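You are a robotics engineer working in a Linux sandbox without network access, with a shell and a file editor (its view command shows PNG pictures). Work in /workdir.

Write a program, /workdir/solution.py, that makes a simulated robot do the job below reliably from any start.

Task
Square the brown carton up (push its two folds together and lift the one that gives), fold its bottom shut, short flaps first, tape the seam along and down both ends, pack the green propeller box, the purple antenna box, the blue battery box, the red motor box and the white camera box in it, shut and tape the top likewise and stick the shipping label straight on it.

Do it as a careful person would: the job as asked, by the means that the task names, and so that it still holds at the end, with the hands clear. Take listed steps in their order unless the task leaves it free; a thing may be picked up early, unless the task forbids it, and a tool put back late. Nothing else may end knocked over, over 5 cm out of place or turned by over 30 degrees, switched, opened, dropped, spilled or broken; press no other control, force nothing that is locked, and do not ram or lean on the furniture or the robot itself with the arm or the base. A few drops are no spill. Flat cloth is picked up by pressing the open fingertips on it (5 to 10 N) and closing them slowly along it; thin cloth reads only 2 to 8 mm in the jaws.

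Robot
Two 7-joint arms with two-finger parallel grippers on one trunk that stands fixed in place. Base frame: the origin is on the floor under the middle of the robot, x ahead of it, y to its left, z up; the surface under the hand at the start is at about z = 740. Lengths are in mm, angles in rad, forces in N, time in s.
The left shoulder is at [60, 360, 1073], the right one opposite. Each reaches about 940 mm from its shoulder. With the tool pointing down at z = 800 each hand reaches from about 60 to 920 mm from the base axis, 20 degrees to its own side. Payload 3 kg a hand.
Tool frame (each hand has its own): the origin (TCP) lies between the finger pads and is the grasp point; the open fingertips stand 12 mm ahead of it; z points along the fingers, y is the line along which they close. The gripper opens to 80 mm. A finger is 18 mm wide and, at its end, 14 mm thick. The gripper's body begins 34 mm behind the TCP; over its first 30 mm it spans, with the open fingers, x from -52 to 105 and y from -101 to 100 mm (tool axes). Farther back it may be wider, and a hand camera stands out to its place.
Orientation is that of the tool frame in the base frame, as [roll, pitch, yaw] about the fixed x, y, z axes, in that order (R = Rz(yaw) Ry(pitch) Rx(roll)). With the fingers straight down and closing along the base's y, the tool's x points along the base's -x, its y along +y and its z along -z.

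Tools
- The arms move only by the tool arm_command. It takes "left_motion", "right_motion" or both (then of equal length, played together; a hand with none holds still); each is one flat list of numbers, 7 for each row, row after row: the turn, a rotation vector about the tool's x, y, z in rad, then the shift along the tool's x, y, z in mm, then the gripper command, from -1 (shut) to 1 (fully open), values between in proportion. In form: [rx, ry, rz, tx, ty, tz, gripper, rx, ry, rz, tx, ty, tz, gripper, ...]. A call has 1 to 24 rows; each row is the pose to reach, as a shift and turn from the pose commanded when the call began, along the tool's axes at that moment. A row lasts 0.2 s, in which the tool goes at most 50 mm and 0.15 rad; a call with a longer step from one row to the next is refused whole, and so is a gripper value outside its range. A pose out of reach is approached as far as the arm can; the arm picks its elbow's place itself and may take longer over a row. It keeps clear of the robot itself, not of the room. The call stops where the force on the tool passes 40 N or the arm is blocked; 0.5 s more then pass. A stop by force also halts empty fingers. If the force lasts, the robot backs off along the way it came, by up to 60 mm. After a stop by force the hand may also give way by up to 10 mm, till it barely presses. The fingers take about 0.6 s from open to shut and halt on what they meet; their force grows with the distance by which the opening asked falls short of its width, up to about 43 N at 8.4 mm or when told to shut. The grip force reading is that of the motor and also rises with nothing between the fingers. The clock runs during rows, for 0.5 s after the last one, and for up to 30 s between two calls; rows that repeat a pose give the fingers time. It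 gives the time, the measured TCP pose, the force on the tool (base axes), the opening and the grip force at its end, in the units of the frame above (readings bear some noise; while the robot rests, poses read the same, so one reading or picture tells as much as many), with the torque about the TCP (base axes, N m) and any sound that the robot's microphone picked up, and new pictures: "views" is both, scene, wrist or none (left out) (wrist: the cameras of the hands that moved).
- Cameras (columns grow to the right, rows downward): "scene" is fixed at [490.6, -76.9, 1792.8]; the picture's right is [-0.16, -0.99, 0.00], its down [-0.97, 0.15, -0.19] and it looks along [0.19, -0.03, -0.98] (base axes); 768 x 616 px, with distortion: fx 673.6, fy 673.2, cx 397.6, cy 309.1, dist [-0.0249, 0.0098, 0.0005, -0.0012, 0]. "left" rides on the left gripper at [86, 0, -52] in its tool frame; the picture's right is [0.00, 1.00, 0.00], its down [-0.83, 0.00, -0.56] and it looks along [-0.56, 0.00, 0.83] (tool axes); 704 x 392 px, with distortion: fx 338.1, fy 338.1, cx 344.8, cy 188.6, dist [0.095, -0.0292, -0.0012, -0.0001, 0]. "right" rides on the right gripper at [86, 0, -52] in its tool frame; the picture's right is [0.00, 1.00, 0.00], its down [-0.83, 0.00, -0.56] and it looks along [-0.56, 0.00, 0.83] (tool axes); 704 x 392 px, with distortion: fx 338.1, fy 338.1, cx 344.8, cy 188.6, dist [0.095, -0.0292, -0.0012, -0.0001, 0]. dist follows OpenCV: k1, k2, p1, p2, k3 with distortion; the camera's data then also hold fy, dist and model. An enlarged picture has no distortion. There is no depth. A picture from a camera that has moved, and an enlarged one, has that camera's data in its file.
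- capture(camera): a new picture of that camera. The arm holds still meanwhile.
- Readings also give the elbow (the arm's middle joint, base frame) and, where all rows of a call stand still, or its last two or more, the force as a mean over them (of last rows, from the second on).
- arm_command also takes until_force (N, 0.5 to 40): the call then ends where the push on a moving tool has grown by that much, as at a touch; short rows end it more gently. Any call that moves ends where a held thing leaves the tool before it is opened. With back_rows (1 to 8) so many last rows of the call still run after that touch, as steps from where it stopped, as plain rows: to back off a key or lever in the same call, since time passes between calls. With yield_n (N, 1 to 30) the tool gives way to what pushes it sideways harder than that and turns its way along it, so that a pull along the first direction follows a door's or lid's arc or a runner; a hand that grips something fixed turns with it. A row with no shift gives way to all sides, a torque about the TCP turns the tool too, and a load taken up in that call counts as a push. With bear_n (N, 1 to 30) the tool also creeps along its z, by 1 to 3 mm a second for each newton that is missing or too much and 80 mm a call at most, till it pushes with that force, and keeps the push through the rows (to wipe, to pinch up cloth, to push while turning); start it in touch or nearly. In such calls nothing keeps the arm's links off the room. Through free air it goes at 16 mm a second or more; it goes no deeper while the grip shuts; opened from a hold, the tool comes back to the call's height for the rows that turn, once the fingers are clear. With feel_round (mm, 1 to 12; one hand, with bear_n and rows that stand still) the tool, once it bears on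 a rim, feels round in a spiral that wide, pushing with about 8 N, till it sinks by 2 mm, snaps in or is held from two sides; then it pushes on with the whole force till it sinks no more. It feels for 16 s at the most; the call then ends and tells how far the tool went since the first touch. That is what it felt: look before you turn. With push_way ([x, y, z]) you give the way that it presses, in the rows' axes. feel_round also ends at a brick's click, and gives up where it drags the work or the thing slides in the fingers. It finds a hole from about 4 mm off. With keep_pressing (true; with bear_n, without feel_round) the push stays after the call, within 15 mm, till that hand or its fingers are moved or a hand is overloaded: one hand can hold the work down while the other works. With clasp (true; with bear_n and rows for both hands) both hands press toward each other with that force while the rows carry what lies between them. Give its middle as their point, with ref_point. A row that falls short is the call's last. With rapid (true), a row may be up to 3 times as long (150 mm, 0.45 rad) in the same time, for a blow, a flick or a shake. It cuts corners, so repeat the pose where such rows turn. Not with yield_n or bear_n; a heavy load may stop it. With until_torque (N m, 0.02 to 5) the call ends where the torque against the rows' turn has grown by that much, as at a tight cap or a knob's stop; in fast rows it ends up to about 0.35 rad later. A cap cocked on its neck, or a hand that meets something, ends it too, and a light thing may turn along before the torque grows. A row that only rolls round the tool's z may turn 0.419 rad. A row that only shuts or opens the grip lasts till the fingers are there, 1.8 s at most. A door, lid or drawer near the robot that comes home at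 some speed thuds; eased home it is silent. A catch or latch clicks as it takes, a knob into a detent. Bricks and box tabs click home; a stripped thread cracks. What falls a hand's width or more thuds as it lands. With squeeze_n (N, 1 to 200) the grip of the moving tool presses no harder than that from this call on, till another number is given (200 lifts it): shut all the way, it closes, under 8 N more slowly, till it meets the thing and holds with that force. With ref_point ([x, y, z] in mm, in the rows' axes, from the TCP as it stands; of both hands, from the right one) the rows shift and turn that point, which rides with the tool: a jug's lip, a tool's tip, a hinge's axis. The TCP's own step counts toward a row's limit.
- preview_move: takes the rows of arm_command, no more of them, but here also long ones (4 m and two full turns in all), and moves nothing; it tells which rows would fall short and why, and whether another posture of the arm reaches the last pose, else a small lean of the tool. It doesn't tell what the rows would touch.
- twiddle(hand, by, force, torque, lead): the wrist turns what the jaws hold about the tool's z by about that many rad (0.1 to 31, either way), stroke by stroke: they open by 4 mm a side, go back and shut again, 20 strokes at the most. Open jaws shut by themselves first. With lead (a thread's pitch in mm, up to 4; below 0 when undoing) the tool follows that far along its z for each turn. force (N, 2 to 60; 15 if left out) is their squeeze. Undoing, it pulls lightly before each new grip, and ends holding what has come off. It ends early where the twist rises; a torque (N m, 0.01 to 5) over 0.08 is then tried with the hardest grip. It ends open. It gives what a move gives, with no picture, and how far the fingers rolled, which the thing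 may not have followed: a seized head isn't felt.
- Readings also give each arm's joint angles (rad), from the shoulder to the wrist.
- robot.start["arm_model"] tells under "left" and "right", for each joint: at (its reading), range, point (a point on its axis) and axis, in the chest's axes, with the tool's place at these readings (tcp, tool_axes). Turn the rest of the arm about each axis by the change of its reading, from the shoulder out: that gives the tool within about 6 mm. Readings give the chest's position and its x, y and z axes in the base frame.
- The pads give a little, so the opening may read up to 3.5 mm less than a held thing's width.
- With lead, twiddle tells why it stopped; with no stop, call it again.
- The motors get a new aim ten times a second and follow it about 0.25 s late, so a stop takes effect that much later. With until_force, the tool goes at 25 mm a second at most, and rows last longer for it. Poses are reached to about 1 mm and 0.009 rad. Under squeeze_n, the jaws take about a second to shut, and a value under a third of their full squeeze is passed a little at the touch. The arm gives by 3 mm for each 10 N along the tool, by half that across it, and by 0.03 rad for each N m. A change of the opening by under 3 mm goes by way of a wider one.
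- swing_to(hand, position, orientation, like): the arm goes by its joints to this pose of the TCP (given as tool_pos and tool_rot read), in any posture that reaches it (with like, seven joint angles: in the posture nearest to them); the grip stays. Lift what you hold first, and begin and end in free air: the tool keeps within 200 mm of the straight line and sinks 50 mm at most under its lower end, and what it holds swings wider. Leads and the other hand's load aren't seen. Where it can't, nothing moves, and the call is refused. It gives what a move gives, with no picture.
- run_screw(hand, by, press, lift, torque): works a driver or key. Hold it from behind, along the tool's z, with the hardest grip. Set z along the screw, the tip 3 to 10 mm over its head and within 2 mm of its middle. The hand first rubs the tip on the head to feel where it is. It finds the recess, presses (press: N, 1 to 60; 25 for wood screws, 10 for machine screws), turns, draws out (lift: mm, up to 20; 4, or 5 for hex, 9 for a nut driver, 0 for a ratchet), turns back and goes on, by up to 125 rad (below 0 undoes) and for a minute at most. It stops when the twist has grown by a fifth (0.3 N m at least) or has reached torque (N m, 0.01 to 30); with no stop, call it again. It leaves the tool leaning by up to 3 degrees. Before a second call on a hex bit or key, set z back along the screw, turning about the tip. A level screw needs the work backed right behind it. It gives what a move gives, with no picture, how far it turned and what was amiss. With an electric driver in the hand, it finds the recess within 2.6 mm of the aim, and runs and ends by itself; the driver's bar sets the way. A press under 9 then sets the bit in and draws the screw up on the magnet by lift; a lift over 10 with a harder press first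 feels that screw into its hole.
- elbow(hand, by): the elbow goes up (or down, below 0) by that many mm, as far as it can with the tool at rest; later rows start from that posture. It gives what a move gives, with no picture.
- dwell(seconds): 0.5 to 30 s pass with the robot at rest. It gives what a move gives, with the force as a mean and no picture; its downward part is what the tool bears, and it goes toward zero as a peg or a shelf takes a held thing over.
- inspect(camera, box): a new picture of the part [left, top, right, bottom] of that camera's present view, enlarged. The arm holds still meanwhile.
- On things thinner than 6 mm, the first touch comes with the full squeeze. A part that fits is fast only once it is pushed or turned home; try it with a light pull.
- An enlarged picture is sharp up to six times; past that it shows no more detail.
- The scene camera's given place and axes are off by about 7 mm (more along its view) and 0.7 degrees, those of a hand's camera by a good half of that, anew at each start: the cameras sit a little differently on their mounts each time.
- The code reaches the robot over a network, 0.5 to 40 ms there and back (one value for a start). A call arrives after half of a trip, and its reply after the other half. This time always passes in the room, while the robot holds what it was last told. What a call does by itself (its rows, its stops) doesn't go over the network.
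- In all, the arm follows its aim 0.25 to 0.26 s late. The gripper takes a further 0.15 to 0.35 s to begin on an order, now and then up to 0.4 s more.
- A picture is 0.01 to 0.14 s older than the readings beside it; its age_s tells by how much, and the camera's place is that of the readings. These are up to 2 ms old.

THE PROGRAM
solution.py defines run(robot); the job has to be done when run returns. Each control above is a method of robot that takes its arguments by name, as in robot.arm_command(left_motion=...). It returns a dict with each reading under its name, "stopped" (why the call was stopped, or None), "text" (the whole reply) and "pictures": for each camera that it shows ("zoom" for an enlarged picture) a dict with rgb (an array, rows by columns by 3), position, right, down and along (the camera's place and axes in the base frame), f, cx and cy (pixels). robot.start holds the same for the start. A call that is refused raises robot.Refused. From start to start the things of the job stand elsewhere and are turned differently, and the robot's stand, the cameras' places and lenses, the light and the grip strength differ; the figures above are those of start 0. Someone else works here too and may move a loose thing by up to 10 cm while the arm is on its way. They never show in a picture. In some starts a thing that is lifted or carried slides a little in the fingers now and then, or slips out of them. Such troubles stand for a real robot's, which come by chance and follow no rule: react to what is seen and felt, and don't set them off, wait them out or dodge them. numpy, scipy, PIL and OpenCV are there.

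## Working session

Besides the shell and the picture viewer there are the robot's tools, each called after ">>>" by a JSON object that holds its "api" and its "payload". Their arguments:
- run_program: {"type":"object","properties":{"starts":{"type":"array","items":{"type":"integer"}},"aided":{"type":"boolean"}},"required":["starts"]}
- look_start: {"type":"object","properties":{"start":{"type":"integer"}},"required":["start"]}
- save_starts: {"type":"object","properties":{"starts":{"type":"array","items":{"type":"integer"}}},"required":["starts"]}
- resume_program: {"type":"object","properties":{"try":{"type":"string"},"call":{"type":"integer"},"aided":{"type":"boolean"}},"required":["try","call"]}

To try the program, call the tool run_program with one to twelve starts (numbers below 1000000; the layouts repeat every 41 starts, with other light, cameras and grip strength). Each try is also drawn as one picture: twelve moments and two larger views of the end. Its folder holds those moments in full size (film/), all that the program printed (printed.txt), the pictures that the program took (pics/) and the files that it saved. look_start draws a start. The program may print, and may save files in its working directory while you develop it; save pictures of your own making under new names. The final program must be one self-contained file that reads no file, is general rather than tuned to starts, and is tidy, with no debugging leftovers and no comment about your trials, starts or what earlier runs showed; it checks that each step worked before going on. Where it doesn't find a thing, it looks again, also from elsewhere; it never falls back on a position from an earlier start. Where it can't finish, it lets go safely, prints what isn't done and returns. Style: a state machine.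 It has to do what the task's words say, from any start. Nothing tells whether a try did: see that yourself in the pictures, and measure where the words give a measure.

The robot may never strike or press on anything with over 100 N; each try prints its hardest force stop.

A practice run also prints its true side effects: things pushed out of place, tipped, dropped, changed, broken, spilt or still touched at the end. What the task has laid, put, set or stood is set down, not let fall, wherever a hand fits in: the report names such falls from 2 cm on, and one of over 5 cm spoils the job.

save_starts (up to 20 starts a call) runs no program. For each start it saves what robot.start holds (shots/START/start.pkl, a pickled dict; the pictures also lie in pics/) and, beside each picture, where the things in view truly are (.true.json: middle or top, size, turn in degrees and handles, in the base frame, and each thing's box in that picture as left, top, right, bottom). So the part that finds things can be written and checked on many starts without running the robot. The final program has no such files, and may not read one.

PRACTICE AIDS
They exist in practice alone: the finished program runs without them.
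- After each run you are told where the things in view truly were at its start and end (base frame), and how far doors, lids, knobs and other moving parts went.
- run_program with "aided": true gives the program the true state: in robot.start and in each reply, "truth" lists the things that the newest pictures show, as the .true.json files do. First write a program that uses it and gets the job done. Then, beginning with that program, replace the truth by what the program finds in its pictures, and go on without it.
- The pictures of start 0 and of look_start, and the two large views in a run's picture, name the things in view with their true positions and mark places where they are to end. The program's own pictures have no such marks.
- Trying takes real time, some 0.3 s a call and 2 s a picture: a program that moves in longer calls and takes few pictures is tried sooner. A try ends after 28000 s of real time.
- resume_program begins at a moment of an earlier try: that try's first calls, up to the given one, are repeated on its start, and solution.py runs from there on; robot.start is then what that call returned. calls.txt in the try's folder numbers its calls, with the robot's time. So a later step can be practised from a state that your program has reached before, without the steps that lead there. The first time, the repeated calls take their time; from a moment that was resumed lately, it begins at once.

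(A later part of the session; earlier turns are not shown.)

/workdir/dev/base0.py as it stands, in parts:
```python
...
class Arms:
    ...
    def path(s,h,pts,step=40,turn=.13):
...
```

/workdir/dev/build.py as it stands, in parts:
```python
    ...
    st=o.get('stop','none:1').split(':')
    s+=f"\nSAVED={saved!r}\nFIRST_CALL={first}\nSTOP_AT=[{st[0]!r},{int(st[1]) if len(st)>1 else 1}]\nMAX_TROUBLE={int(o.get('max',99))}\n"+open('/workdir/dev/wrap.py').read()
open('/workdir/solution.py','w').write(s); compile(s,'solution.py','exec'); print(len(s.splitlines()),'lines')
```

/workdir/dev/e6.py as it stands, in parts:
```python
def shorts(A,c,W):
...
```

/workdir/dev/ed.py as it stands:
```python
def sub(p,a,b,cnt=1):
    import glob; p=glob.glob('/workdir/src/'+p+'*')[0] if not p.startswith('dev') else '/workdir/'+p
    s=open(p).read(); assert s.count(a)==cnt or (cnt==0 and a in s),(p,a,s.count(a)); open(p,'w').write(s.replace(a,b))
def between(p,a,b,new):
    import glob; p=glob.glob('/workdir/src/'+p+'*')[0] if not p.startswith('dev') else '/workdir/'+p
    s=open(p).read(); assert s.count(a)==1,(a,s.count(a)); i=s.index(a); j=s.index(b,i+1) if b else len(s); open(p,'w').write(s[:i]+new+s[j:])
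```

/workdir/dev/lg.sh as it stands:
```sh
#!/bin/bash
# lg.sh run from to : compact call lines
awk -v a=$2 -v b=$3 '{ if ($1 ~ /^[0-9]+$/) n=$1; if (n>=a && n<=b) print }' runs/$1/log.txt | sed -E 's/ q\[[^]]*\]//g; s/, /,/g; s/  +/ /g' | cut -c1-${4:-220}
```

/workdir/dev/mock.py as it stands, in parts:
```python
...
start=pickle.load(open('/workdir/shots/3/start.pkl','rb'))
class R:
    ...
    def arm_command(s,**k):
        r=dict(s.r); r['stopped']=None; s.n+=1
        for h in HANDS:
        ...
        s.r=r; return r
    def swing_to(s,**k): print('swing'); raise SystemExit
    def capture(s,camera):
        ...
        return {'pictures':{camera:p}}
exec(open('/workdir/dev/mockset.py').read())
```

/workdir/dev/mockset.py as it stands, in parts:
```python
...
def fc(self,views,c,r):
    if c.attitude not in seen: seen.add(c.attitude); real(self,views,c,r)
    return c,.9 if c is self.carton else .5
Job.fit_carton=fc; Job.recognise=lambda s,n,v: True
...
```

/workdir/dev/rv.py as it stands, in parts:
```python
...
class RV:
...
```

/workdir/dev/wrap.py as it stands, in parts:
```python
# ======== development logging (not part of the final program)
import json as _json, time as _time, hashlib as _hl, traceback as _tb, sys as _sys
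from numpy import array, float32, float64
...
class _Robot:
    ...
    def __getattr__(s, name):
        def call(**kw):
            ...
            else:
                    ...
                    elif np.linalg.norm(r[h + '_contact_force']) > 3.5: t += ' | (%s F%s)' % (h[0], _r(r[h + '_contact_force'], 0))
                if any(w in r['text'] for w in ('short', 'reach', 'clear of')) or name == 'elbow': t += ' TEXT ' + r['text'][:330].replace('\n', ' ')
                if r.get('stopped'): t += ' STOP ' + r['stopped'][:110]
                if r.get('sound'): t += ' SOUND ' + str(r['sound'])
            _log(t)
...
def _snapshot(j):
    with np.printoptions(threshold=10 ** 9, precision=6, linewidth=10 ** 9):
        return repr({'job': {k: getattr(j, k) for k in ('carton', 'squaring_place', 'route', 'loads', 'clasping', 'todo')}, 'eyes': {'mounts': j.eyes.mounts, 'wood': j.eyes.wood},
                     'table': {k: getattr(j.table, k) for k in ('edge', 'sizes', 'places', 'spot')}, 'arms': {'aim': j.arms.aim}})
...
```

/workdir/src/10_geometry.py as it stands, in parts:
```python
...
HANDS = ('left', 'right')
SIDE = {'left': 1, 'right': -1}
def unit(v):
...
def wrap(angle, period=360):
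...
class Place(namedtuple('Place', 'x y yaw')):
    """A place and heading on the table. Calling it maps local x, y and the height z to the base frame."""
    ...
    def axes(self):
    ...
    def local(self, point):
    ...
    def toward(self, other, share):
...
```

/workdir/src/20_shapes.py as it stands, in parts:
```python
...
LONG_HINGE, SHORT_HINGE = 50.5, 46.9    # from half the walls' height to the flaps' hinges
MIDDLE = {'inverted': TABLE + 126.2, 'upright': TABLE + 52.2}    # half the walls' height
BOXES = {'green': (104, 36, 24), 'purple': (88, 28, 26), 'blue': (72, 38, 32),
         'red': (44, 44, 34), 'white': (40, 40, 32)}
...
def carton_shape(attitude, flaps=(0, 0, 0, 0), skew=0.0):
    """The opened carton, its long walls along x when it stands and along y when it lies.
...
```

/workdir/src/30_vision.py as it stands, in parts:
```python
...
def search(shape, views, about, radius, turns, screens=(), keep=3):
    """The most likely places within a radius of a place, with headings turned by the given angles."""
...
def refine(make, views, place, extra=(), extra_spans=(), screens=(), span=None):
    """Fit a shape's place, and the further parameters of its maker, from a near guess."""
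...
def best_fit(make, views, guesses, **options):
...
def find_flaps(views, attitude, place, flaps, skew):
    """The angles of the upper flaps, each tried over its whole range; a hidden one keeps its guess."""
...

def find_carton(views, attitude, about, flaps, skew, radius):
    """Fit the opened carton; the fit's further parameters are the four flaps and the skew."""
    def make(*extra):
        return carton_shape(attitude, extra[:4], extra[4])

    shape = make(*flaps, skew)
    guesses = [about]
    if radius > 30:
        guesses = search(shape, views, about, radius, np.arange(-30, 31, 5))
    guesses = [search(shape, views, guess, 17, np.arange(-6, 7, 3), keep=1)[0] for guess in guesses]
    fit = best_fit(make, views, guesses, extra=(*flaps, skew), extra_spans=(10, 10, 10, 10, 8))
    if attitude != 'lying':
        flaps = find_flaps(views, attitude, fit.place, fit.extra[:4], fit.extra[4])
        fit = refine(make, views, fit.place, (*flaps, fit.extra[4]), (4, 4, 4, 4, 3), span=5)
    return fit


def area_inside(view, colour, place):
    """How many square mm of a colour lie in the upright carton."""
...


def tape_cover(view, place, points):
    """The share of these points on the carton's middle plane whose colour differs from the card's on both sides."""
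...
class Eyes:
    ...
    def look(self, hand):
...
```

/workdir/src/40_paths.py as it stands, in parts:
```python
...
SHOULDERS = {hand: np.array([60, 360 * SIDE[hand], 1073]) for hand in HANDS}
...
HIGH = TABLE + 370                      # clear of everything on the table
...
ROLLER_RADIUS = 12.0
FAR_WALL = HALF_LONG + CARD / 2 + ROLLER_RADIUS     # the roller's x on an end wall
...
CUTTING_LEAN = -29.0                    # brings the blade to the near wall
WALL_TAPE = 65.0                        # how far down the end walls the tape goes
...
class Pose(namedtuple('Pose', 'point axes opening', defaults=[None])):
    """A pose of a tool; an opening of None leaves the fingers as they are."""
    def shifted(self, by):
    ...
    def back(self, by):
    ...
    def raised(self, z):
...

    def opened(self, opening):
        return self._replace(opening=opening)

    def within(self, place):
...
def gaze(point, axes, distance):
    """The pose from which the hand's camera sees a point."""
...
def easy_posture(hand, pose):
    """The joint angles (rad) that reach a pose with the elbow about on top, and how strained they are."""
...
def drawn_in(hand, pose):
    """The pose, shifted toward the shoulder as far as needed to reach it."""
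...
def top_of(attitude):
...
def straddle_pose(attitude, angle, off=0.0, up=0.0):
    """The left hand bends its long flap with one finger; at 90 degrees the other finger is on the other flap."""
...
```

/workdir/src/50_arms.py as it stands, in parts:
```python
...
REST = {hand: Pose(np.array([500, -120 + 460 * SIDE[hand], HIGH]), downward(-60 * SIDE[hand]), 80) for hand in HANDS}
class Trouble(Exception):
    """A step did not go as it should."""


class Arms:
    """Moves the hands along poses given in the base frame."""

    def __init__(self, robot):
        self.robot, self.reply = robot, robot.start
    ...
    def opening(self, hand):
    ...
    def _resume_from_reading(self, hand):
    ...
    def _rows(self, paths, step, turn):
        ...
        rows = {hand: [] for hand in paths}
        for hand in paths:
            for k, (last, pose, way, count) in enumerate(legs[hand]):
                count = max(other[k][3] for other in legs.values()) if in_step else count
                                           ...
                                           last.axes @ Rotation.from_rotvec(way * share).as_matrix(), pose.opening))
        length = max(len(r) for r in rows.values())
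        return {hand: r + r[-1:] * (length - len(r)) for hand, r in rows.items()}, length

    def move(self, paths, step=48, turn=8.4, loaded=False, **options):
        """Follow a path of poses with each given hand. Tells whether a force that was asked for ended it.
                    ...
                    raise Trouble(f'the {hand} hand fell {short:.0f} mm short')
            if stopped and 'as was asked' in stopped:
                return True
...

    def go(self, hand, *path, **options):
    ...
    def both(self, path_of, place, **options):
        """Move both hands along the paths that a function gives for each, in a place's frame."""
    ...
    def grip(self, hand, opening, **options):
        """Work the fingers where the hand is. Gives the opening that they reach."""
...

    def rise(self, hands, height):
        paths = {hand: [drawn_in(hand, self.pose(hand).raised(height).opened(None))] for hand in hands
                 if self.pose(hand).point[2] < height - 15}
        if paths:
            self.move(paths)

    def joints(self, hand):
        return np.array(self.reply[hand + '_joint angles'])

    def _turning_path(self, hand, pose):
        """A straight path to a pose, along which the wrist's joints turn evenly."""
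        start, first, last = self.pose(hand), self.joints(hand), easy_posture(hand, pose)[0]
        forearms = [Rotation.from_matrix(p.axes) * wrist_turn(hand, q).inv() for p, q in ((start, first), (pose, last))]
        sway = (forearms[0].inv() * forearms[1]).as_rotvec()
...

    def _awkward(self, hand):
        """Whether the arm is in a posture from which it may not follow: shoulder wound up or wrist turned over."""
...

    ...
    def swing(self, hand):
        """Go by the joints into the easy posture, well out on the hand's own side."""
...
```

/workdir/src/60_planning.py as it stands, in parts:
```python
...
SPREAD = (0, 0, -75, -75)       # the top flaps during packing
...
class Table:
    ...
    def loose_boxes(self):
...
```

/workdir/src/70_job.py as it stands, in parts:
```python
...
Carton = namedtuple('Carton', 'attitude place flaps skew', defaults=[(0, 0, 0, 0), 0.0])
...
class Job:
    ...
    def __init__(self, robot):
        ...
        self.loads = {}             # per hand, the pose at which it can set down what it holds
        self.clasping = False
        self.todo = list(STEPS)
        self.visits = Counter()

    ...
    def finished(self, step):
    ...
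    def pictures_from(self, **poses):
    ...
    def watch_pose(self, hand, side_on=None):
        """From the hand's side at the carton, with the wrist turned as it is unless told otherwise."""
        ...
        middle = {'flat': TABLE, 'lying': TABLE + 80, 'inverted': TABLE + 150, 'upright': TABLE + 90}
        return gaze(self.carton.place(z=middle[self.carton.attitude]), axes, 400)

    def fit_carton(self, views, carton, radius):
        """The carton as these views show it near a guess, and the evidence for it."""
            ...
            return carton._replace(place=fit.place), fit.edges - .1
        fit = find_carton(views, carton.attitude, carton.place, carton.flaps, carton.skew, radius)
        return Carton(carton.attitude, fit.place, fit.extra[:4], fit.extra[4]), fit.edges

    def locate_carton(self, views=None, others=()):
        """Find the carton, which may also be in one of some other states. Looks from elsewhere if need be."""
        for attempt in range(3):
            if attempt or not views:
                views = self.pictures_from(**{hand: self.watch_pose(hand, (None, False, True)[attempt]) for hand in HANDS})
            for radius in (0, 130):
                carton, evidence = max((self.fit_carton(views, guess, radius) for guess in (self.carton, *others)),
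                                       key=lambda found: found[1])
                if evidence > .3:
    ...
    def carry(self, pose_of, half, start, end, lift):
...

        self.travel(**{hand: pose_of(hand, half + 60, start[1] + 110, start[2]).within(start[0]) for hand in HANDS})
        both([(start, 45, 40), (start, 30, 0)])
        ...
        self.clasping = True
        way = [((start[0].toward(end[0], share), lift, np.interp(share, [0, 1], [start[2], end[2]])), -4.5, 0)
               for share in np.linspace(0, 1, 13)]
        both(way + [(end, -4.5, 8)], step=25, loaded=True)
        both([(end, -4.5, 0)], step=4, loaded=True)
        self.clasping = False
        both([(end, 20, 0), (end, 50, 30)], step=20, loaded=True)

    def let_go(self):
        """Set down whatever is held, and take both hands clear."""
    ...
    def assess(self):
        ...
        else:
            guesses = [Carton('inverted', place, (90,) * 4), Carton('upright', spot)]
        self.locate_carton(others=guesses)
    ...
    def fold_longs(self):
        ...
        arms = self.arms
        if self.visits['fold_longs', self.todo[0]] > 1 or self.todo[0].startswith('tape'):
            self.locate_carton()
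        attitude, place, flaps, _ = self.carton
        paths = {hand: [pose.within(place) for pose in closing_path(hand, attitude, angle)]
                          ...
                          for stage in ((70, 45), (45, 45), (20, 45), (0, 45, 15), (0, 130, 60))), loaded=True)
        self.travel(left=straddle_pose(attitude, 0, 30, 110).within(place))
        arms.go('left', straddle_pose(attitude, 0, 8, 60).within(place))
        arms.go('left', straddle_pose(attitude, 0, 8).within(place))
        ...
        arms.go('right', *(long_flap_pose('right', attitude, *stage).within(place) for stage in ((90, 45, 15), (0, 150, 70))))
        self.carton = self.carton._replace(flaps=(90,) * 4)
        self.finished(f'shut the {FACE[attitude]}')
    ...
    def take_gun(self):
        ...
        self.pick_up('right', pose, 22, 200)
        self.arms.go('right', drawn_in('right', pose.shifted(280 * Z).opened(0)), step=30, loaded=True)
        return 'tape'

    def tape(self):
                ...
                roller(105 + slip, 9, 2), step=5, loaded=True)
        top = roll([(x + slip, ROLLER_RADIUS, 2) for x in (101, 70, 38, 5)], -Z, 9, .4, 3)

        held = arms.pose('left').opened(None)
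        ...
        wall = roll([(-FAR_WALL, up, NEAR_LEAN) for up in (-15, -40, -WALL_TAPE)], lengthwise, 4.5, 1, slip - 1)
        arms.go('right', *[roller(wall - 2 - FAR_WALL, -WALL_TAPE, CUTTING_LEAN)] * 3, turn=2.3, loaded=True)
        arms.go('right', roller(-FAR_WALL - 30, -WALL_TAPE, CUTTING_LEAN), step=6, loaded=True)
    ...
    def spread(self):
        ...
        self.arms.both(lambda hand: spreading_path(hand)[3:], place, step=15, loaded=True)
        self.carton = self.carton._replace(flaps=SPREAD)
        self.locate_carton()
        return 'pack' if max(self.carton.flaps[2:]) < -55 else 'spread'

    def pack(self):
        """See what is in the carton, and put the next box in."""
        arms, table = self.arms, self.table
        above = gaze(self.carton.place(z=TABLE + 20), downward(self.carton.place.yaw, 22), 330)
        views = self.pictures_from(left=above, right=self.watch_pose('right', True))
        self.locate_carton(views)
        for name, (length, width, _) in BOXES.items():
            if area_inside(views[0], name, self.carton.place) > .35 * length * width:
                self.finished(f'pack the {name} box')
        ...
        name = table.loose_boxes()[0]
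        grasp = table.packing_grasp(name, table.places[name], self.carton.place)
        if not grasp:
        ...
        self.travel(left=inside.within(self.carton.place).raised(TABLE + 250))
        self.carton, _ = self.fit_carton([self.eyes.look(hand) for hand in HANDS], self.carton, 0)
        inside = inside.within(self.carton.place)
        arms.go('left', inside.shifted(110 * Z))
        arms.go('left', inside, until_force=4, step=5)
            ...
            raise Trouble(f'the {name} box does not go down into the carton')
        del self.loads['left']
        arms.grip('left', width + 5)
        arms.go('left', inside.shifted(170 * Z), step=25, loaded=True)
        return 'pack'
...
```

```bash
cd /workdir; bash dev/lg.sh 053_start10 294 318 260 | cut -c1-260
```

```text
294 t568 take_gun:1856 | (l F[-1.0,2.0,15.0]) | R [644.4,-536.4,1048.6] F[-0.2,0.2,-4.9] o21.8
STATE tape call 294 t 568
295 t573 tape:1880 | (l F[0.0,1.0,14.0]) | R [690.5,1.3,955.4] F[0.3,-0.4,-3.9] o21.8
296 t574 tape:1882 | (l F[-1.0,2.0,14.0]) | R [683.9,-1.4,953.0] F[0.1,1.0,-3.5] o21.8
297 t575 tape:1884>roll:1871 | (l F[-1.0,3.0,13.0]) | R [674.4,-7.7,953.1] F[-0.8,-0.2,-4.1] o21.8
298 t576 tape:1884>roll:1871 | (l F[-1.0,1.0,14.0]) | R [671.6,-8.2,953.2] F[0.2,-0.2,-4.2] o21.8
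299 t578 tape:1884>roll:1871 | (l F[-1.0,2.0,14.0]) | R [669.6,-9.6,953.0] F[0.2,-0.7,-3.8] o21.8
300 t579 tape:1884>roll:1871 | (l F[-0.0,1.0,14.0]) | R [667.2,-10.5,953.4] F[0.0,-0.3,-3.7] o21.8
301 t580 tape:1884>roll:1871 | (l F[-0.0,2.0,14.0]) | R [665.2,-11.9,953.0] F[0.5,-0.1,-5.6] o21.8
302 t581 tape:1884>roll:1871 | (l F[-1.0,2.0,14.0]) | R [663.6,-13.2,953.3] F[-1.0,0.3,-4.0] o21.8
303 t582 tape:1884>roll:1871 | (l F[-0.0,2.0,14.0]) | R [661.4,-14.3,953.5] F[2.1,0.7,-4.6] o21.8
304 t583 tape:1884>roll:1871 | (l F[-0.0,2.0,14.0]) | R [659.3,-15.1,953.7] F[2.8,1.7,-4.4] o21.8
305 t585 tape:1884>roll:1871 | (l F[0.0,1.0,15.0]) | R [658.0,-16.1,982.4] F[3.7,3.2,-4.4] o21.8
306 t586 tape:1884>roll:1871 | (l F[-0.0,1.0,15.0]) | R [658.2,-15.6,1009.6] F[3.2,1.9,-3.9] o21.8
307 t589 tape:1886 | (l F[-1.0,1.0,14.0]) | R [627.0,-33.5,1037.0] F[0.6,0.9,1.7] o21.8
308 t590 tape:1888>roll:1871 | (l F[0.0,2.0,13.0]) | R [623.3,-35.8,1036.5] F[1.4,-0.4,2.7] o21.8
309 t592 tape:1888>roll:1871 | (l F[-1.0,0.0,14.0]) | R [596.4,-51.6,1036.4] F[0.7,0.6,3.7] o21.8
310 t594 tape:1888>roll:1871 | (l F[-0.0,0.0,14.0]) | R [568.7,-68.0,1036.4] F[0.5,0.6,4.8] o21.8
311 t595 tape:1888>roll:1871 | (l F[-1.0,0.0,14.0]) | R [556.5,-74.2,1036.5] F[0.6,0.2,5.3] o21.8 TEXT time: 595.2 left_tool_pos: [449.1,-141.8,856.7] left_tool_rot: [-3.14,0.002,-2.611] left_contact_force: [-0.7,0.4,13.7] left_torque: [0.13,0.09,-0.04] left_o
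312 t601 tape:1891 | L [492.5,-38.9,870.5] F[-0.7,-0.6,-0.5] o50.1 | (r F[-0.0,0.0,4.0])
313 t601 tape:1893 | L [493.5,-41.4,868.5] F[-0.6,-0.1,0.4] o50.1 | (r F[0.0,0.0,5.0])
314 t603 tape:1894 | L [493.4,-42.7,857.4] F[-2.3,2.1,19.2] o50.1 | (r F[1.0,0.0,5.0])
315 t606 tape:1897>roll:1871 | (l F[-1.0,2.0,18.0]) | R [486.5,-116.1,1040.6] F[0.5,0.7,4.8] o21.8
316 t608 tape:1897>roll:1871 | (l F[-1.0,3.0,20.0]) | R [426.9,-150.4,1032.7] F[0.5,-0.2,0.0] o21.8
317 t610 tape:1897>roll:1871 | (l F[-1.0,3.0,20.0]) | R [426.8,-150.2,1032.5] F[-1.7,-1.9,6.7] o21.8
318 t612 tape:1897>roll:1871 | (l F[-2.0,2.0,19.0]) | R [374.0,-181.2,1017.2] F[-1.0,0.2,2.4] o21.8
```

```bash
cd /workdir; grep -h "^     fit" runs/053_start10/log.txt | sed -n 12,40p | cut -c1-120
cat > dev/e26.py <<'EOF'
exec(open('dev/ed.py').read())
# arms
sub('50','''    """A step did not go as it should."""

''','''    """A step did not go as it should."""


class OutOfReach(Trouble):
    """An arm could not follow its path."""

''')
sub('50','length = max(len(r) for r in rows.values())','length = max((len(r) for r in rows.values()), default=0)')
between('50',"            for hand in paths:\n                short =","            if stopped and 'as was asked'","""            shorts = {hand: np.linalg.norm(self.pose(hand).point - self.aim[hand].point) for hand in paths}
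            gave_way = stopped or 'bear_n' in options
            for hand, short in shorts.items():
                if gave_way or short > (7 if f'{hand} hand out of reach' in self.reply['text'] else 25):
                    self._resume_from_reading(hand)
            if max(shorts.values()) > 25 and not gave_way:
                raise OutOfReach(f'the {max(shorts, key=shorts.get)} hand fell {max(shorts.values()):.0f} mm short')
""")
between('50',"    def rise(self","    def joints",'''    def rise(self, hands, height):
        """Lift hands to a height. If an arm cannot follow, they are set more upright on the way."""
        def paths(tilt):
            poses = {hand: self.pose(hand).opened(None) for hand in hands}
            return {hand: [drawn_in(hand, pose.righted(tilt).raised(height))] for hand, pose in poses.items()
                    if pose.point[2] < height - 15}

        try:
            self.move(paths(0))
        except OutOfReach:
            self.move(paths(35))

''')
between('50',"    def _awkward","    def swing",'''    def _awkward(self, hand, wound):
        """Whether the arm is in a posture from which it may not follow: shoulder wound up or wrist turned over."""
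        joints, easy = self.joints(hand), easy_posture(hand, self.pose(hand))[0]
        return abs(joints[2]) > wound or joints[5] < -.2 and abs(joints[4] - easy[4]) > 1.2

    def travel(self, poses, height=HIGH):
        """Bring hands to poses by way of a safe height. An arm that fares badly starts anew from the easy posture."""
        stuck = []
        for last_try in (False, True):
            self.rise(poses, height)
            for hand in poses:
                if hand in stuck or self._awkward(hand, 1.7):
                    self.swing(hand)
            try:
                self.move({hand: self._turning_path(hand, drawn_in(hand, pose.raised(height))) + [pose]
                           for hand, pose in poses.items()})
            except OutOfReach:
                if last_try:
                    raise
            stuck = [hand for hand, pose in poses.items()
                     if self._awkward(hand, 2.3) or np.linalg.norm(self.pose(hand).point - pose.point) > 25]
            if not stuck:
                break
        for hand in poses:
            self._raise_elbow(hand)

    def _raise_elbow(self, hand):
        """An elbow that has sunk inward would be in the other arm's way."""
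        inward = SIDE[hand] * unit(np.cross(self.pose(hand).back(207).point - SHOULDERS[hand], Z))
        if self.joints(hand)[1] > .3 and (self.reply[hand + '_elbow'] - SHOULDERS[hand]) @ inward > 60:
            self.reply = self.robot.elbow(hand=hand, by=150)

''')
sub('40','''    def opened(self, opening):''','''    def righted(self, degrees):
        """Turned so that the fingers point more downward; level fingers turn by the whole angle."""
        turn = Rotation.from_rotvec(np.cross(Z, self.axes[:, 2]) * np.radians(degrees))
        return self._replace(axes=turn.as_matrix() @ self.axes)

    def opened(self, opening):''')
# vision
between('30','def find_carton','def area_inside','''def find_carton(views, attitude, about, flaps, skew, radius):
    """Fit the opened carton. Gives the fit, the angles of the flaps and the skew. Shut flaps are taken to stay so."""
    def make(skew, *angles):
        return carton_shape(attitude, angles or flaps, skew)

    shape, loose = make(skew), () if flaps == SHUT else flaps
    guesses = search(shape, views, about, radius, np.arange(-30, 31, 5)) if radius else [about]
    guesses = [search(shape, views, guess, 17, np.arange(-6, 7, 3), keep=1)[0] for guess in guesses]
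    fit = best_fit(make, views, guesses, extra=(skew, *loose), extra_spans=(8, *[10] * len(loose)))
    if loose and attitude != 'lying':
        loose = find_flaps(views, attitude, fit.place, fit.extra[1:], fit.extra[0])
        fit = refine(make, views, fit.place, (fit.extra[0], *loose), (3, 4, 4, 4, 4), span=5)
    return fit, fit.extra[1:] or flaps, fit.extra[0]


''')
sub('20',"MIDDLE = {","SHUT = (90, 90, 90, 90)         # the angles of flaps that lie flat\nMIDDLE = {")
sub('70','''        fit = find_carton(views, carton.attitude, carton.place, carton.flaps, carton.skew, radius)
        return Carton(carton.attitude, fit.place, fit.extra[:4], fit.extra[4]), fit.edges
''','''        fit, flaps, skew = find_carton(views, *carton, radius)
        return Carton(carton.attitude, fit.place, flaps, skew), fit.edges

    def glance(self, views):
        """Correct the carton's place by views taken in the midst of the work, if they show it well. Gives that place."""
        carton, evidence = self.fit_carton(views, self.carton, 0)
        if evidence > .28:
            self.carton = self.carton._replace(place=carton.place)
        return self.carton.place
''')
sub('70',"Carton('inverted', place, (90,) * 4)","Carton('inverted', place, SHUT)")
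sub('70',"self.carton._replace(flaps=(90,) * 4)","self.carton._replace(flaps=SHUT)")
sub('70',"        return gaze(self.carton.place(z=middle[self.carton.attitude]), axes, 400)","        return drawn_in(hand, gaze(self.carton.place(z=middle[self.carton.attitude]), axes, 400))")
# carry
sub('70','''        way = [((start[0].toward(end[0], share), lift, np.interp(share, [0, 1], [start[2], end[2]])), -4.5, 0)
               for share in np.linspace(0, 1, 13)]
        both(way + [(end, -4.5, 8)], step=25, loaded=True)
''','''        both([(on_the_way(share), -4.5, 0) for share in np.linspace(0, 1, 13)] + [(end, -4.5, 8)], step=25, loaded=True)
''')
sub('70','''        self.travel(**{hand: pose_of(hand, half + 60''','''        def on_the_way(share):
            """The wrists turn best while the hands are square to the trunk."""
            place = start[0].toward(end[0], share)
            return (place._replace(yaw=place.yaw * max(0, 1 - 2 * np.sin(np.pi * share))), lift,
                    start[2] + (end[2] - start[2]) * share)

        self.travel(**{hand: pose_of(hand, half + 60''')
sub('70','''        both([(end, 20, 0), (end, 50, 30)], step=20, loaded=True)
''','''        both([(end, 20, 0), (end, 50, 30)], step=20, loaded=True)
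        both([(end, 75, 70), ((end[0]._replace(yaw=0), *end[1:]), 130, 200)])
''')
# fold_longs
sub('70','''        if self.visits['fold_longs', self.todo[0]] > 1 or self.todo[0].startswith('tape'):
            self.locate_carton()
''','''        if self.visits['fold_longs', self.todo[0]] > 1 or self.todo[0].startswith('tape'):
            self.locate_carton(others=[self.carton._replace(flaps=(90, 90, 50, 50))])
''')
sub('70','''        self.travel(left=straddle_pose(attitude, 0, 30, 110).within(place))
''','''        self.carton = self.carton._replace(flaps=(90, 90, 90, 50))
        place = self.glance(self.pictures_from(left=self.watch_pose('left', True)))
        self.travel(left=straddle_pose(attitude, 0, 30, 110).within(place))
''')
sub('70','''        self.arms.go('right', drawn_in('right', pose.shifted(280 * Z).opened(0)), step=30, loaded=True)
''','''        self.arms.go('right', drawn_in('right', pose.shifted(280 * Z).opened(0)),
                     Pose(REST['right'].point, pose.axes), step=30, loaded=True)
''')
sub('70','''        top = roll([(x + slip, ROLLER_RADIUS, 2) for x in (101, 70, 38, 5)], -Z, 9, .4, 3)
''','''        before_left_hand = place.local(arms.pose('left').point)[0] + 90
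        top = roll([(x, ROLLER_RADIUS, 2) for x in np.linspace(101 + slip, before_left_hand, 4)], -Z, 9, .4, 3)
''')
sub('70',"roller(wall - 2 - FAR_WALL, -WALL_TAPE, CUTTING_LEAN)","roller(wall - 4 - FAR_WALL, -WALL_TAPE, CUTTING_LEAN)")
# pack
between('70',"        for name, (length, width, _) in BOXES.items():\n            if area_inside","        grasp = table.packing_grasp",'''        self.carton = self.carton._replace(flaps=SPREAD)
        for name in table.loose_boxes():
            area = area_inside(views[0], name, self.carton.place)
            if area - self.look_alike.setdefault(name, area) < .35 * np.prod(BOXES[name][:2]):
                break
            self.finished(f'pack the {name} box')
            del table.places[name]
        else:
            return 'fold_shorts'
''')
sub('70','''        self.carton, _ = self.fit_carton([self.eyes.look(hand) for hand in HANDS], self.carton, 0)
        inside = inside.within(self.carton.place)
''','''        inside = inside.within(self.glance([self.eyes.look(hand) for hand in HANDS]))
''')
sub('70','''        del self.loads['left']
        arms.grip('left', width + 5)
''','''        if arms.opening('left') > width / 2:
            self.look_alike[name] = 0
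        del self.loads['left']
        arms.grip('left', width + 5)
''')
sub('70','''        self.carton, _ = self.fit_carton([self.eyes.look(hand) for hand in HANDS], self.carton, 0)
        place = self.carton.place
''','''        place = self.glance([self.eyes.look(hand) for hand in HANDS])
''')
sub('70','''        self.clasping = False
        self.todo =''','''        self.clasping = False
        self.look_alike = {}        # per box, the area of its colour that the carton shows without it
        self.todo =''')
sub('dev/wrap.py',"'clasping', 'todo')","'clasping', 'todo', 'look_alike')")
sub('dev/wrap.py',"""                if any(w in r['text'] for w in ('short', 'reach', 'clear of')) or name == 'elbow': t += ' TEXT ' + r['text'][:330].replace('\\n', ' ')
""","""                odd = [l for l in r['text'].split('\\n') if l.strip() and not _re.match(r'(time|left_|right_|chest|truth|stopped)', l)]
                if odd: t += ' TEXT ' + ' // '.join(odd)[:330]
""")
sub('dev/wrap.py',"import json as _json,","import re as _re, json as _json,")
sub('dev/mock.py',"r['stopped']=None;","r['stopped']=None; r['text']='';")
sub('dev/mockset.py',"return c,.9 if c is self.carton else .5","return c,.9 if c is self.carton else .5")
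EOF
python dev/e26.py && python dev/build.py max=2 && export OMP_NUM_THREADS=1 && for s in 3 7 29 12; do python dev/mock.py $s | cut -c1-1500; done
```

```text
     fit inverted [508.8, -93.6, 116.5] [1.0, -1.0, -0.0, -1.0] skew 0.7 ev 0.50 rad 0 cpu 1.5
     fit lying [474.0, -83.3, -3.4] [-1.0, -6.0, -4.0, -0.0] skew -7.5 ev 0.13 rad 0 cpu 0.2
     fit inverted [508.8, -93.5, 116.5] [1.0, -1.0, -0.0, -2.0] skew 0.7 ev 0.50 rad 0 cpu 1.0
     fit inverted [508.6, -94.2, 117.9] [94.0, 93.0, -0.0, -1.0] skew 1.0 ev 0.57 rad 0 cpu 1.7
     fit inverted [514.4, -95.0, 32.0] [93.0, 92.0, -1.0, -1.0] skew 3.9 ev 0.55 rad 0 cpu 1.6
     fit inverted [518.3, -91.9, 33.1] [94.0, 60.0, 95.0, 77.0] skew 3.7 ev 0.50 rad 0 cpu 1.6
     fit upright [514.0, -95.9, 31.2] [1.0, -1.0, 0.0, -0.0] skew -1.3 ev 0.53 rad 0 cpu 1.4
     fit inverted [514.4, -96.0, 30.7] [84.0, 83.0, 93.0, 96.0] skew -1.1 ev 0.51 rad 0 cpu 1.4
     fit upright [514.0, -95.9, 31.2] [1.0, -1.0, 0.0, -0.0] skew -1.3 ev 0.53 rad 0 cpu 1.3
     fit upright [512.7, -96.4, 31.3] [-0.0, -1.0, -72.0, -74.0] skew -1.3 ev 0.56 rad 0 cpu 1.5
     fit upright [512.3, -96.3, 31.4] [1.0, -1.0, -72.0, -71.0] skew -2.2 ev 0.56 rad 0 cpu 1.8
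     fit upright [512.9, -97.1, 31.2] [1.0, -1.0, -71.0, 96.0] skew -2.1 ev 0.50 rad 0 cpu 1.6
     fit upright [515.3, -97.4, 31.0] [-0.0, 0.0, -71.0, 96.0] skew -2.4 ev 0.56 rad 0 cpu 1.6
     fit upright [514.8, -97.5, 30.9] [0.0, -1.0, -71.0, 95.0] skew -2.1 ev 0.57 rad 0 cpu 1.5
     fit upright [514.7, -97.9, 30.8] [1.0, -1.0, -71.0, 95.0] skew -2.4 ev 0.55 rad 0 cpu 1.3
     fit upright [514.5, -97.7, 31.0] [1.0, -1.0, -71.0, 95.0] skew -2.0 ev 0.53 rad 0 cpu 1.5
     fit upright [514.3, -97.7, 30.9] [1.0, -0.0, -71.0, 94.0] skew -2.2 ev 0.55 rad 0 cpu 1.7
     fit upright [514.4, -97.5, 30.8] [1.0, -1.0, -71.0, 94.0] skew -2.3 ev 0.52 rad 0 cpu 1.4
     fit upright [517.1, -100.0, 30.5] [0.0, 0.0, -71.0, 93.0] skew -2.4 ev 0.56 rad 0 cpu 1.7
     fit upright [515.9, -99.9, 30.4] [49.0, 51.0, -72.0, -74.0] skew -2.2 ev 0.61 rad 0 cpu 1.7
     fit upright [498.7, -106.7, 34.7] [88.0, 83.0, 48.0, 48.0] skew -1.9 ev 0.47 rad 0 cpu 1.7
     fit upright [500.1, -106.6, 35.3] [99.0, 21.0, 88.0, 91.0] skew -1.8 ev 0.46 rad 0 cpu 1.6
     fit upright [501.0, -104.9, 34.5] [86.0, 41.0, 46.0, 75.0] skew -2.1 ev 0.42 rad 0 cpu 1.7
     fit upright [499.8, -106.3, 35.0] [84.0, 89.0, 83.0, 48.0] skew -1.1 ev 0.50 rad 0 cpu 1.7
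     fit upright [499.8, -106.6, 34.9] [99.0, 99.0, 83.0, 48.0] skew -1.2 ev 0.49 rad 0 cpu 1.7
2204 lines
clear 15 calls 24s; clear 14 calls 21s; clear 14 calls 22s; clear 0 calls 0s; slide 11 calls 26s; slide 2 calls 2s; square 11 calls 29s; assess 2 calls 3s; stand 8 calls 17s; assess 2 calls 3s; fold_shorts 7 calls 20s; turn 9 calls 16s; turn 0 calls 0s; fold_longs 14 calls 26s; take_gun 7 calls 12s; tape 25 calls 52s; put_gun 5 calls 10s; check_tape 3 calls 9s; flip 10 calls 20s; assess 2 calls 2s; spread 8 calls 15s; pack 17 calls 36s; pack 17 calls 33s; pack 16 calls 30s; pack 16 calls 30s; pack 15 calls 27s; pack 3 calls 7s; fold_shorts 8 calls 19s; fold_longs 25 calls 50s; take_gun 7 calls 12s; tape 25 calls 52s; put_gun 5 calls 10s; check_tape 3 calls 8s; peel 9 calls 17s; stick 10 calls 22s; rub 16 calls 29s; [] 367 720.3000000000001
clear 14 calls 21s; clear 0 calls 0s; slide 10 calls 22s; slide 2 calls 2s; square 11 calls 29s; assess 2 calls 3s; stand 8 calls 17s; assess 2 calls 3s; fold_shorts 7 calls 20s; turn 9 calls 16s; turn 0 calls 0s; fold_longs 14 calls 26s; take_gun 7 calls 14s; tape 25 calls 52s; put_gun 5 calls 10s; check_tape 3 calls 9s; flip 10 calls 20s; assess 2 calls 2s; spread 8 calls 16s; pack 17 calls 35s; pack 15 calls 25s; pack 18 calls 28s; pack 15 calls 28s; pack 15 calls 25s; pack 15 calls 26s; pack 3 calls 7s; fold_shorts 8 calls 19s; fold_longs 25 calls 50s; take_gun 7 calls 14s; tape 25 calls 52s; put_gun 5 calls 10s; check_tape 3 calls 8s; peel 9 calls 17s; stick 10 calls 22s; rub 16 calls 29s; [] 351 687.9
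clear 0 calls 0s; slide 9 calls 20s; slide 2 calls 2s; square 11 calls 29s; assess 2 calls 3s; stand 8 calls 17s; assess 2 calls 3s; fold_shorts 7 calls 20s; turn 9 calls 16s; turn 0 calls 0s; fold_longs 14 calls 26s; take_gun 7 calls 14s; tape 25 calls 52s; 
  REACH right 2 strain 0.09 put_gun:498>set_down:158>travel:59>travel:150
put_gun 5 calls 10s; check_tape 3 calls 9s; flip 10 calls 20s; assess 2 calls 2s; spread 8 calls 15s; pack 17 calls 33s; pack 18 calls 27s; pack 17 calls 36s; pack 11 calls 20s; pack 15 calls 28s; pack 15 calls 25s; pack 15 calls 27s; pack 3 calls 7s; fold_shorts 8 calls 18s; fold_longs 25 calls 50s; take_gun 7 calls 14s; tape 25 calls 52s; put_gun 5 calls 10s; check_tape 3 calls 8s; peel 9 calls 17s; stick 10 calls 22s; rub 16 calls 29s; [] 349 693.7
clear 14 calls 22s; clear 0 calls 0s; slide 11 calls 24s; slide 2 calls 2s; square 11 calls 29s; assess 2 calls 3s; stand 8 calls 17s; assess 2 calls 3s; fold_shorts 7 calls 20s; turn 9 calls 16s; turn 0 calls 0s; fold_longs 14 calls 26s; take_gun 7 calls 13s; tape 25 calls 52s; put_gun 5 calls 10s; check_tape 3 calls 9s; flip 10 calls 20s; assess 2 calls 2s; spread 8 calls 16s; pack 18 calls 28s; pack 16 calls 34s; pack 15 calls 25s; pack 18 calls 27s; pack 15 calls 28s; pack 15 calls 25s; pack 16 calls 28s; pack 3 calls 7s; fold_shorts 8 calls 19s; fold_longs 25 calls 50s; take_gun 7 calls 13s; tape 25 calls 52s; put_gun 5 calls 10s; check_tape 3 calls 8s; peel 9 calls 17s; stick 10 calls 22s; rub 16 calls 29s; [] 370 716.4/workdir/src/50_arms.py:91: UserWarning: Gimbal lock detected. Setting third angle to zero since it is not possible to uniquely determine all angles.
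  return self.move({hand: path}, **options)
/workdir/src/50_arms.py:91: UserWarning: Gimbal lock detected. Setting third angle to zero since it is not possible to uniquely determine all angles.
  return self.move({hand: path}, **options)
/workdir/src/50_arms.py:91: UserWarning: Gimbal lock detected. Setting third angle to zero since it is not possible to uniquely determine all angles.
  return self.move({hand: path}, **options)
/workdir/src/50_arms.py:91: UserWarning: Gimbal lock detected. Setting third angle to zero since it is not possible to uniquely determine all angles.
  return self.move({hand: path}, **options)
```

```bash
cd /workdir; cat dev/rv.py; cat dev/lib.py; cat dev/pic.py
```

```text
"""views of a logged run: RV('047_start21')[call] -> View with .truth, .carton"""
exec(open('/workdir/dev/lib.py').read())
class RV:
    def __init__(s,run):
        s.d='/workdir/runs/'+run; s.T=[json.loads(l) for l in open(s.d+'/truth.jsonl')]
        s.files=sorted(f for f in glob.glob(s.d+'/pics/*.png') if not os.path.basename(f).startswith('000'))
        s.calls=[t[0] for t in s.T]
    def file(s,call): return s.files[s.calls.index(call)]
    def __getitem__(s,call):
        i=s.calls.index(call); n,h,tr,st=s.T[i]; f=s.files[i]; assert h in f
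        p=json.load(open(f[:-4]+'.json')); p['rgb']=cv2.imread(f)[...,::-1].copy()
        v=View(p); R=v.axes@CT.T; o=v.eye-R@[86.42,-.08,-51.85]; v.tool=o,R,st['open'][h]
        last=s.T[-1][3]; v.remount(*map(np.array,last['mounts'][h])); v.wood=np.array(last['wood'][h])
        v.cover([b.carried(o,R) for b in finger_blocks(v.tool[2])]); v.truth={t['name']:t for t in tr}; v.carton=st['carton']; v.hand=h
        return v
import sys,glob,time,pickle,json
sys.path.insert(0,'/workdir/dev')
for _f in sorted(glob.glob('/workdir/src/[1-9]*.py')): exec(compile(open(_f).read(),_f,'exec'))
from data import *
np.set_printoptions(precision=2,suppress=True,linewidth=200)
CT=np.column_stack([[0,1,0],unit([-.827,0,-.562]),unit([-.562,0,.827])])
def draw(view,lines,im=None,col=(0,255,255),sc=2):
    if im is None: im=cv2.resize(view.rgb[...,::-1],None,fx=sc,fy=sc,interpolation=cv2.INTER_CUBIC)
    for p in view.project(np.asarray(lines).reshape(-1,3)):
        if np.abs(p).max()<5000: cv2.circle(im,tuple(((p+.5)*sc*8-4).astype(int)),8,col,-1,cv2.LINE_AA,3)
    return im
def drawfit(view,shape,place,im=None,col=(0,255,255),sc=2):
    w,s=visible_edges(view,shape,place)
    return draw(view,place()+points_on(shape.lines,w,s)@place.axes.T,im,col,sc)
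import os
def calib(s):
    f=f'/workdir/dev/cal/{s}.pkl'
    if not os.path.exists(f):
        os.makedirs('/workdir/dev/cal',exist_ok=True); d=pickle.load(open(f'/workdir/shots/{s}/start.pkl','rb')); out={}
        for h in HANDS:
            o=np.array(d[h+'_tool_pos']); R=Rotation.from_euler('xyz',d[h+'_tool_rot']).as_matrix()
            out[h]=calibrate(View(d['pictures'][h]),o,R,d[h+'_opening'])
        pickle.dump(out,open(f,'wb'))
    return pickle.load(open(f,'rb'))
def mkview(pic,s,h,op=80,cal=True):
    v=View(pic); R=v.axes@CT.T; o=v.eye-R@[86.42,-.08,-51.85]
    if cal:
        c=calib(s)[h]; v.eye=v.eye+R@c[0]; v.axes=rot(v.axes[:,2],c[1])@v.axes
    v.cover([b.carried(o,R) for b in finger_blocks(op)]); return v
def woodof(views):
    P=np.array([(x,y,TABLE) for x in range(420,800,10) for y in range(-650,300,10)],float); T=[]
    for v in views:
        i=v.index(v.project(P)); T.append(v.tones()[:,i[0],i[1]][:,v.valid[i]])
    w=np.median(np.hstack(T),axis=1)
    for v in views: v.wood=w
    return w
def sviews(s,P,cal=True):
    V={k:mkview(P[k],s,k.strip('2'),cal=cal) for k in('left','left2','right','right2')}
    for h in HANDS: woodof([V[h],V[h+'2']])
    return V
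def tplace(t,name):
    for k,v in t.items():
        if k.startswith(name): return Place(*v['centre'][:2],v['yaw']+(0 if 'gun' in k else 90))
def err(f,tp,per=360):
    if f is None: return 'NONE'
    return '%5.1f %5.1f %5.1f e%.2f c%.2f s%.2f'%(*(f.place.xy-tp.xy),wrap(f.place.yaw-tp.yaw,per),f.edges,f.colour,f.seen)
def tflat(t):
    if 'brown carton' in t: return Place(*t['brown carton']['centre'][:2],t['brown carton']['yaw']+90).moved(0,-75)
    v=t['brown carton inside']; return Place(*v['top'][:2],v['yaw']+90).moved(45,-75)
"""pic.py out cols scale run:call ..."""
import sys,json,glob,os,subprocess
fs=[]
for a in sys.argv[4:]:
    if ':' in a: run,cs=a.split(':')
    else: cs=a
    d='/workdir/runs/'+run; calls=[json.loads(l)[0] for l in open(d+'/truth.jsonl')]
    files=sorted((f for f in glob.glob(d+'/pics/*.png') if not os.path.basename(f).startswith('000')),key=lambda f:int(os.path.basename(f).split('_')[0]))
    files=files[len(files)-len(calls):]
    fs.append(files[calls.index(int(cs))])
subprocess.run(['python','/workdir/dev/mk.py',*sys.argv[1:4],*fs])
```

```bash
cd /workdir; export OMP_NUM_THREADS=1; cat > dev/t5.py <<'EOF'
exec(open('/workdir/dev/rv.py').read())
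for run,calls in (('053_start10',(141,142,154,155)),('053_start0',(174,175))):
    r=RV(run); V=[r[c] for c in calls]
    for pair in zip(V[::2],V[1::2]):
        pl=Place(*pair[0].carton[1])
        for att,fl in (('inverted',SHUT),('upright',(0,0,0,0))):
            f,flaps,sk=find_carton(pair,att,pl,fl,0,0)
            seam=np.array([(x,0,top_of('inverted')) for x in range(-90,91,5)],float)
            print(run,att,np.round(f.place,1),np.round(flaps),'%.1f %.2f'%(sk,f.edges),[round(tape_cover(v,f.place,seam),2) for v in pair])
EOF
python dev/t5.py
```

```text
053_start10 inverted [518.3 -91.8  33.2] [90 90 90 90] 3.6 0.53 [np.float64(0.97), np.float64(1.0)]
053_start10 upright [518.4 -91.8  33.2] [-1. -1.  1. -0.] 3.4 0.33 [np.float64(0.97), np.float64(1.0)]
053_start10 inverted [514.  -94.7  31.4] [90 90 90 90] -0.1 0.51 [np.float64(0.57), np.float64(0.78)]
053_start10 upright [514.4 -95.8  30.7] [ 0. -0. -1. -1.] -1.5 0.53 [np.float64(0.54), np.float64(0.78)]
053_start0 inverted [ 511.4 -109.8   31.1] [90 90 90 90] 0.1 0.50 [np.float64(0.32), np.float64(0.7)]
053_start0 upright [ 511.9 -108.    29.5] [-2.  0. -3.  2.] -0.9 0.53 [np.float64(0.3), np.float64(0.65)]
```

```bash
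cd /workdir; cat > dev/e27.py <<'EOF'
exec(open('dev/ed.py').read())
sub('70','''        """Find the carton, which may also be in one of some other states. Looks from elsewhere if need be."""
''','''        """Find the carton, which may also be in one of some other states. Looks from elsewhere if need be.

        An open carton shows most edges of a shut one too, so the shut one has to match clearly better.
        """
''')
sub('70',"key=lambda found: found[1])","key=lambda found: found[1] - .1 * (found[0].flaps == SHUT))")
EOF
python dev/e27.py && python dev/build.py max=3
```

```text
2207 lines
```

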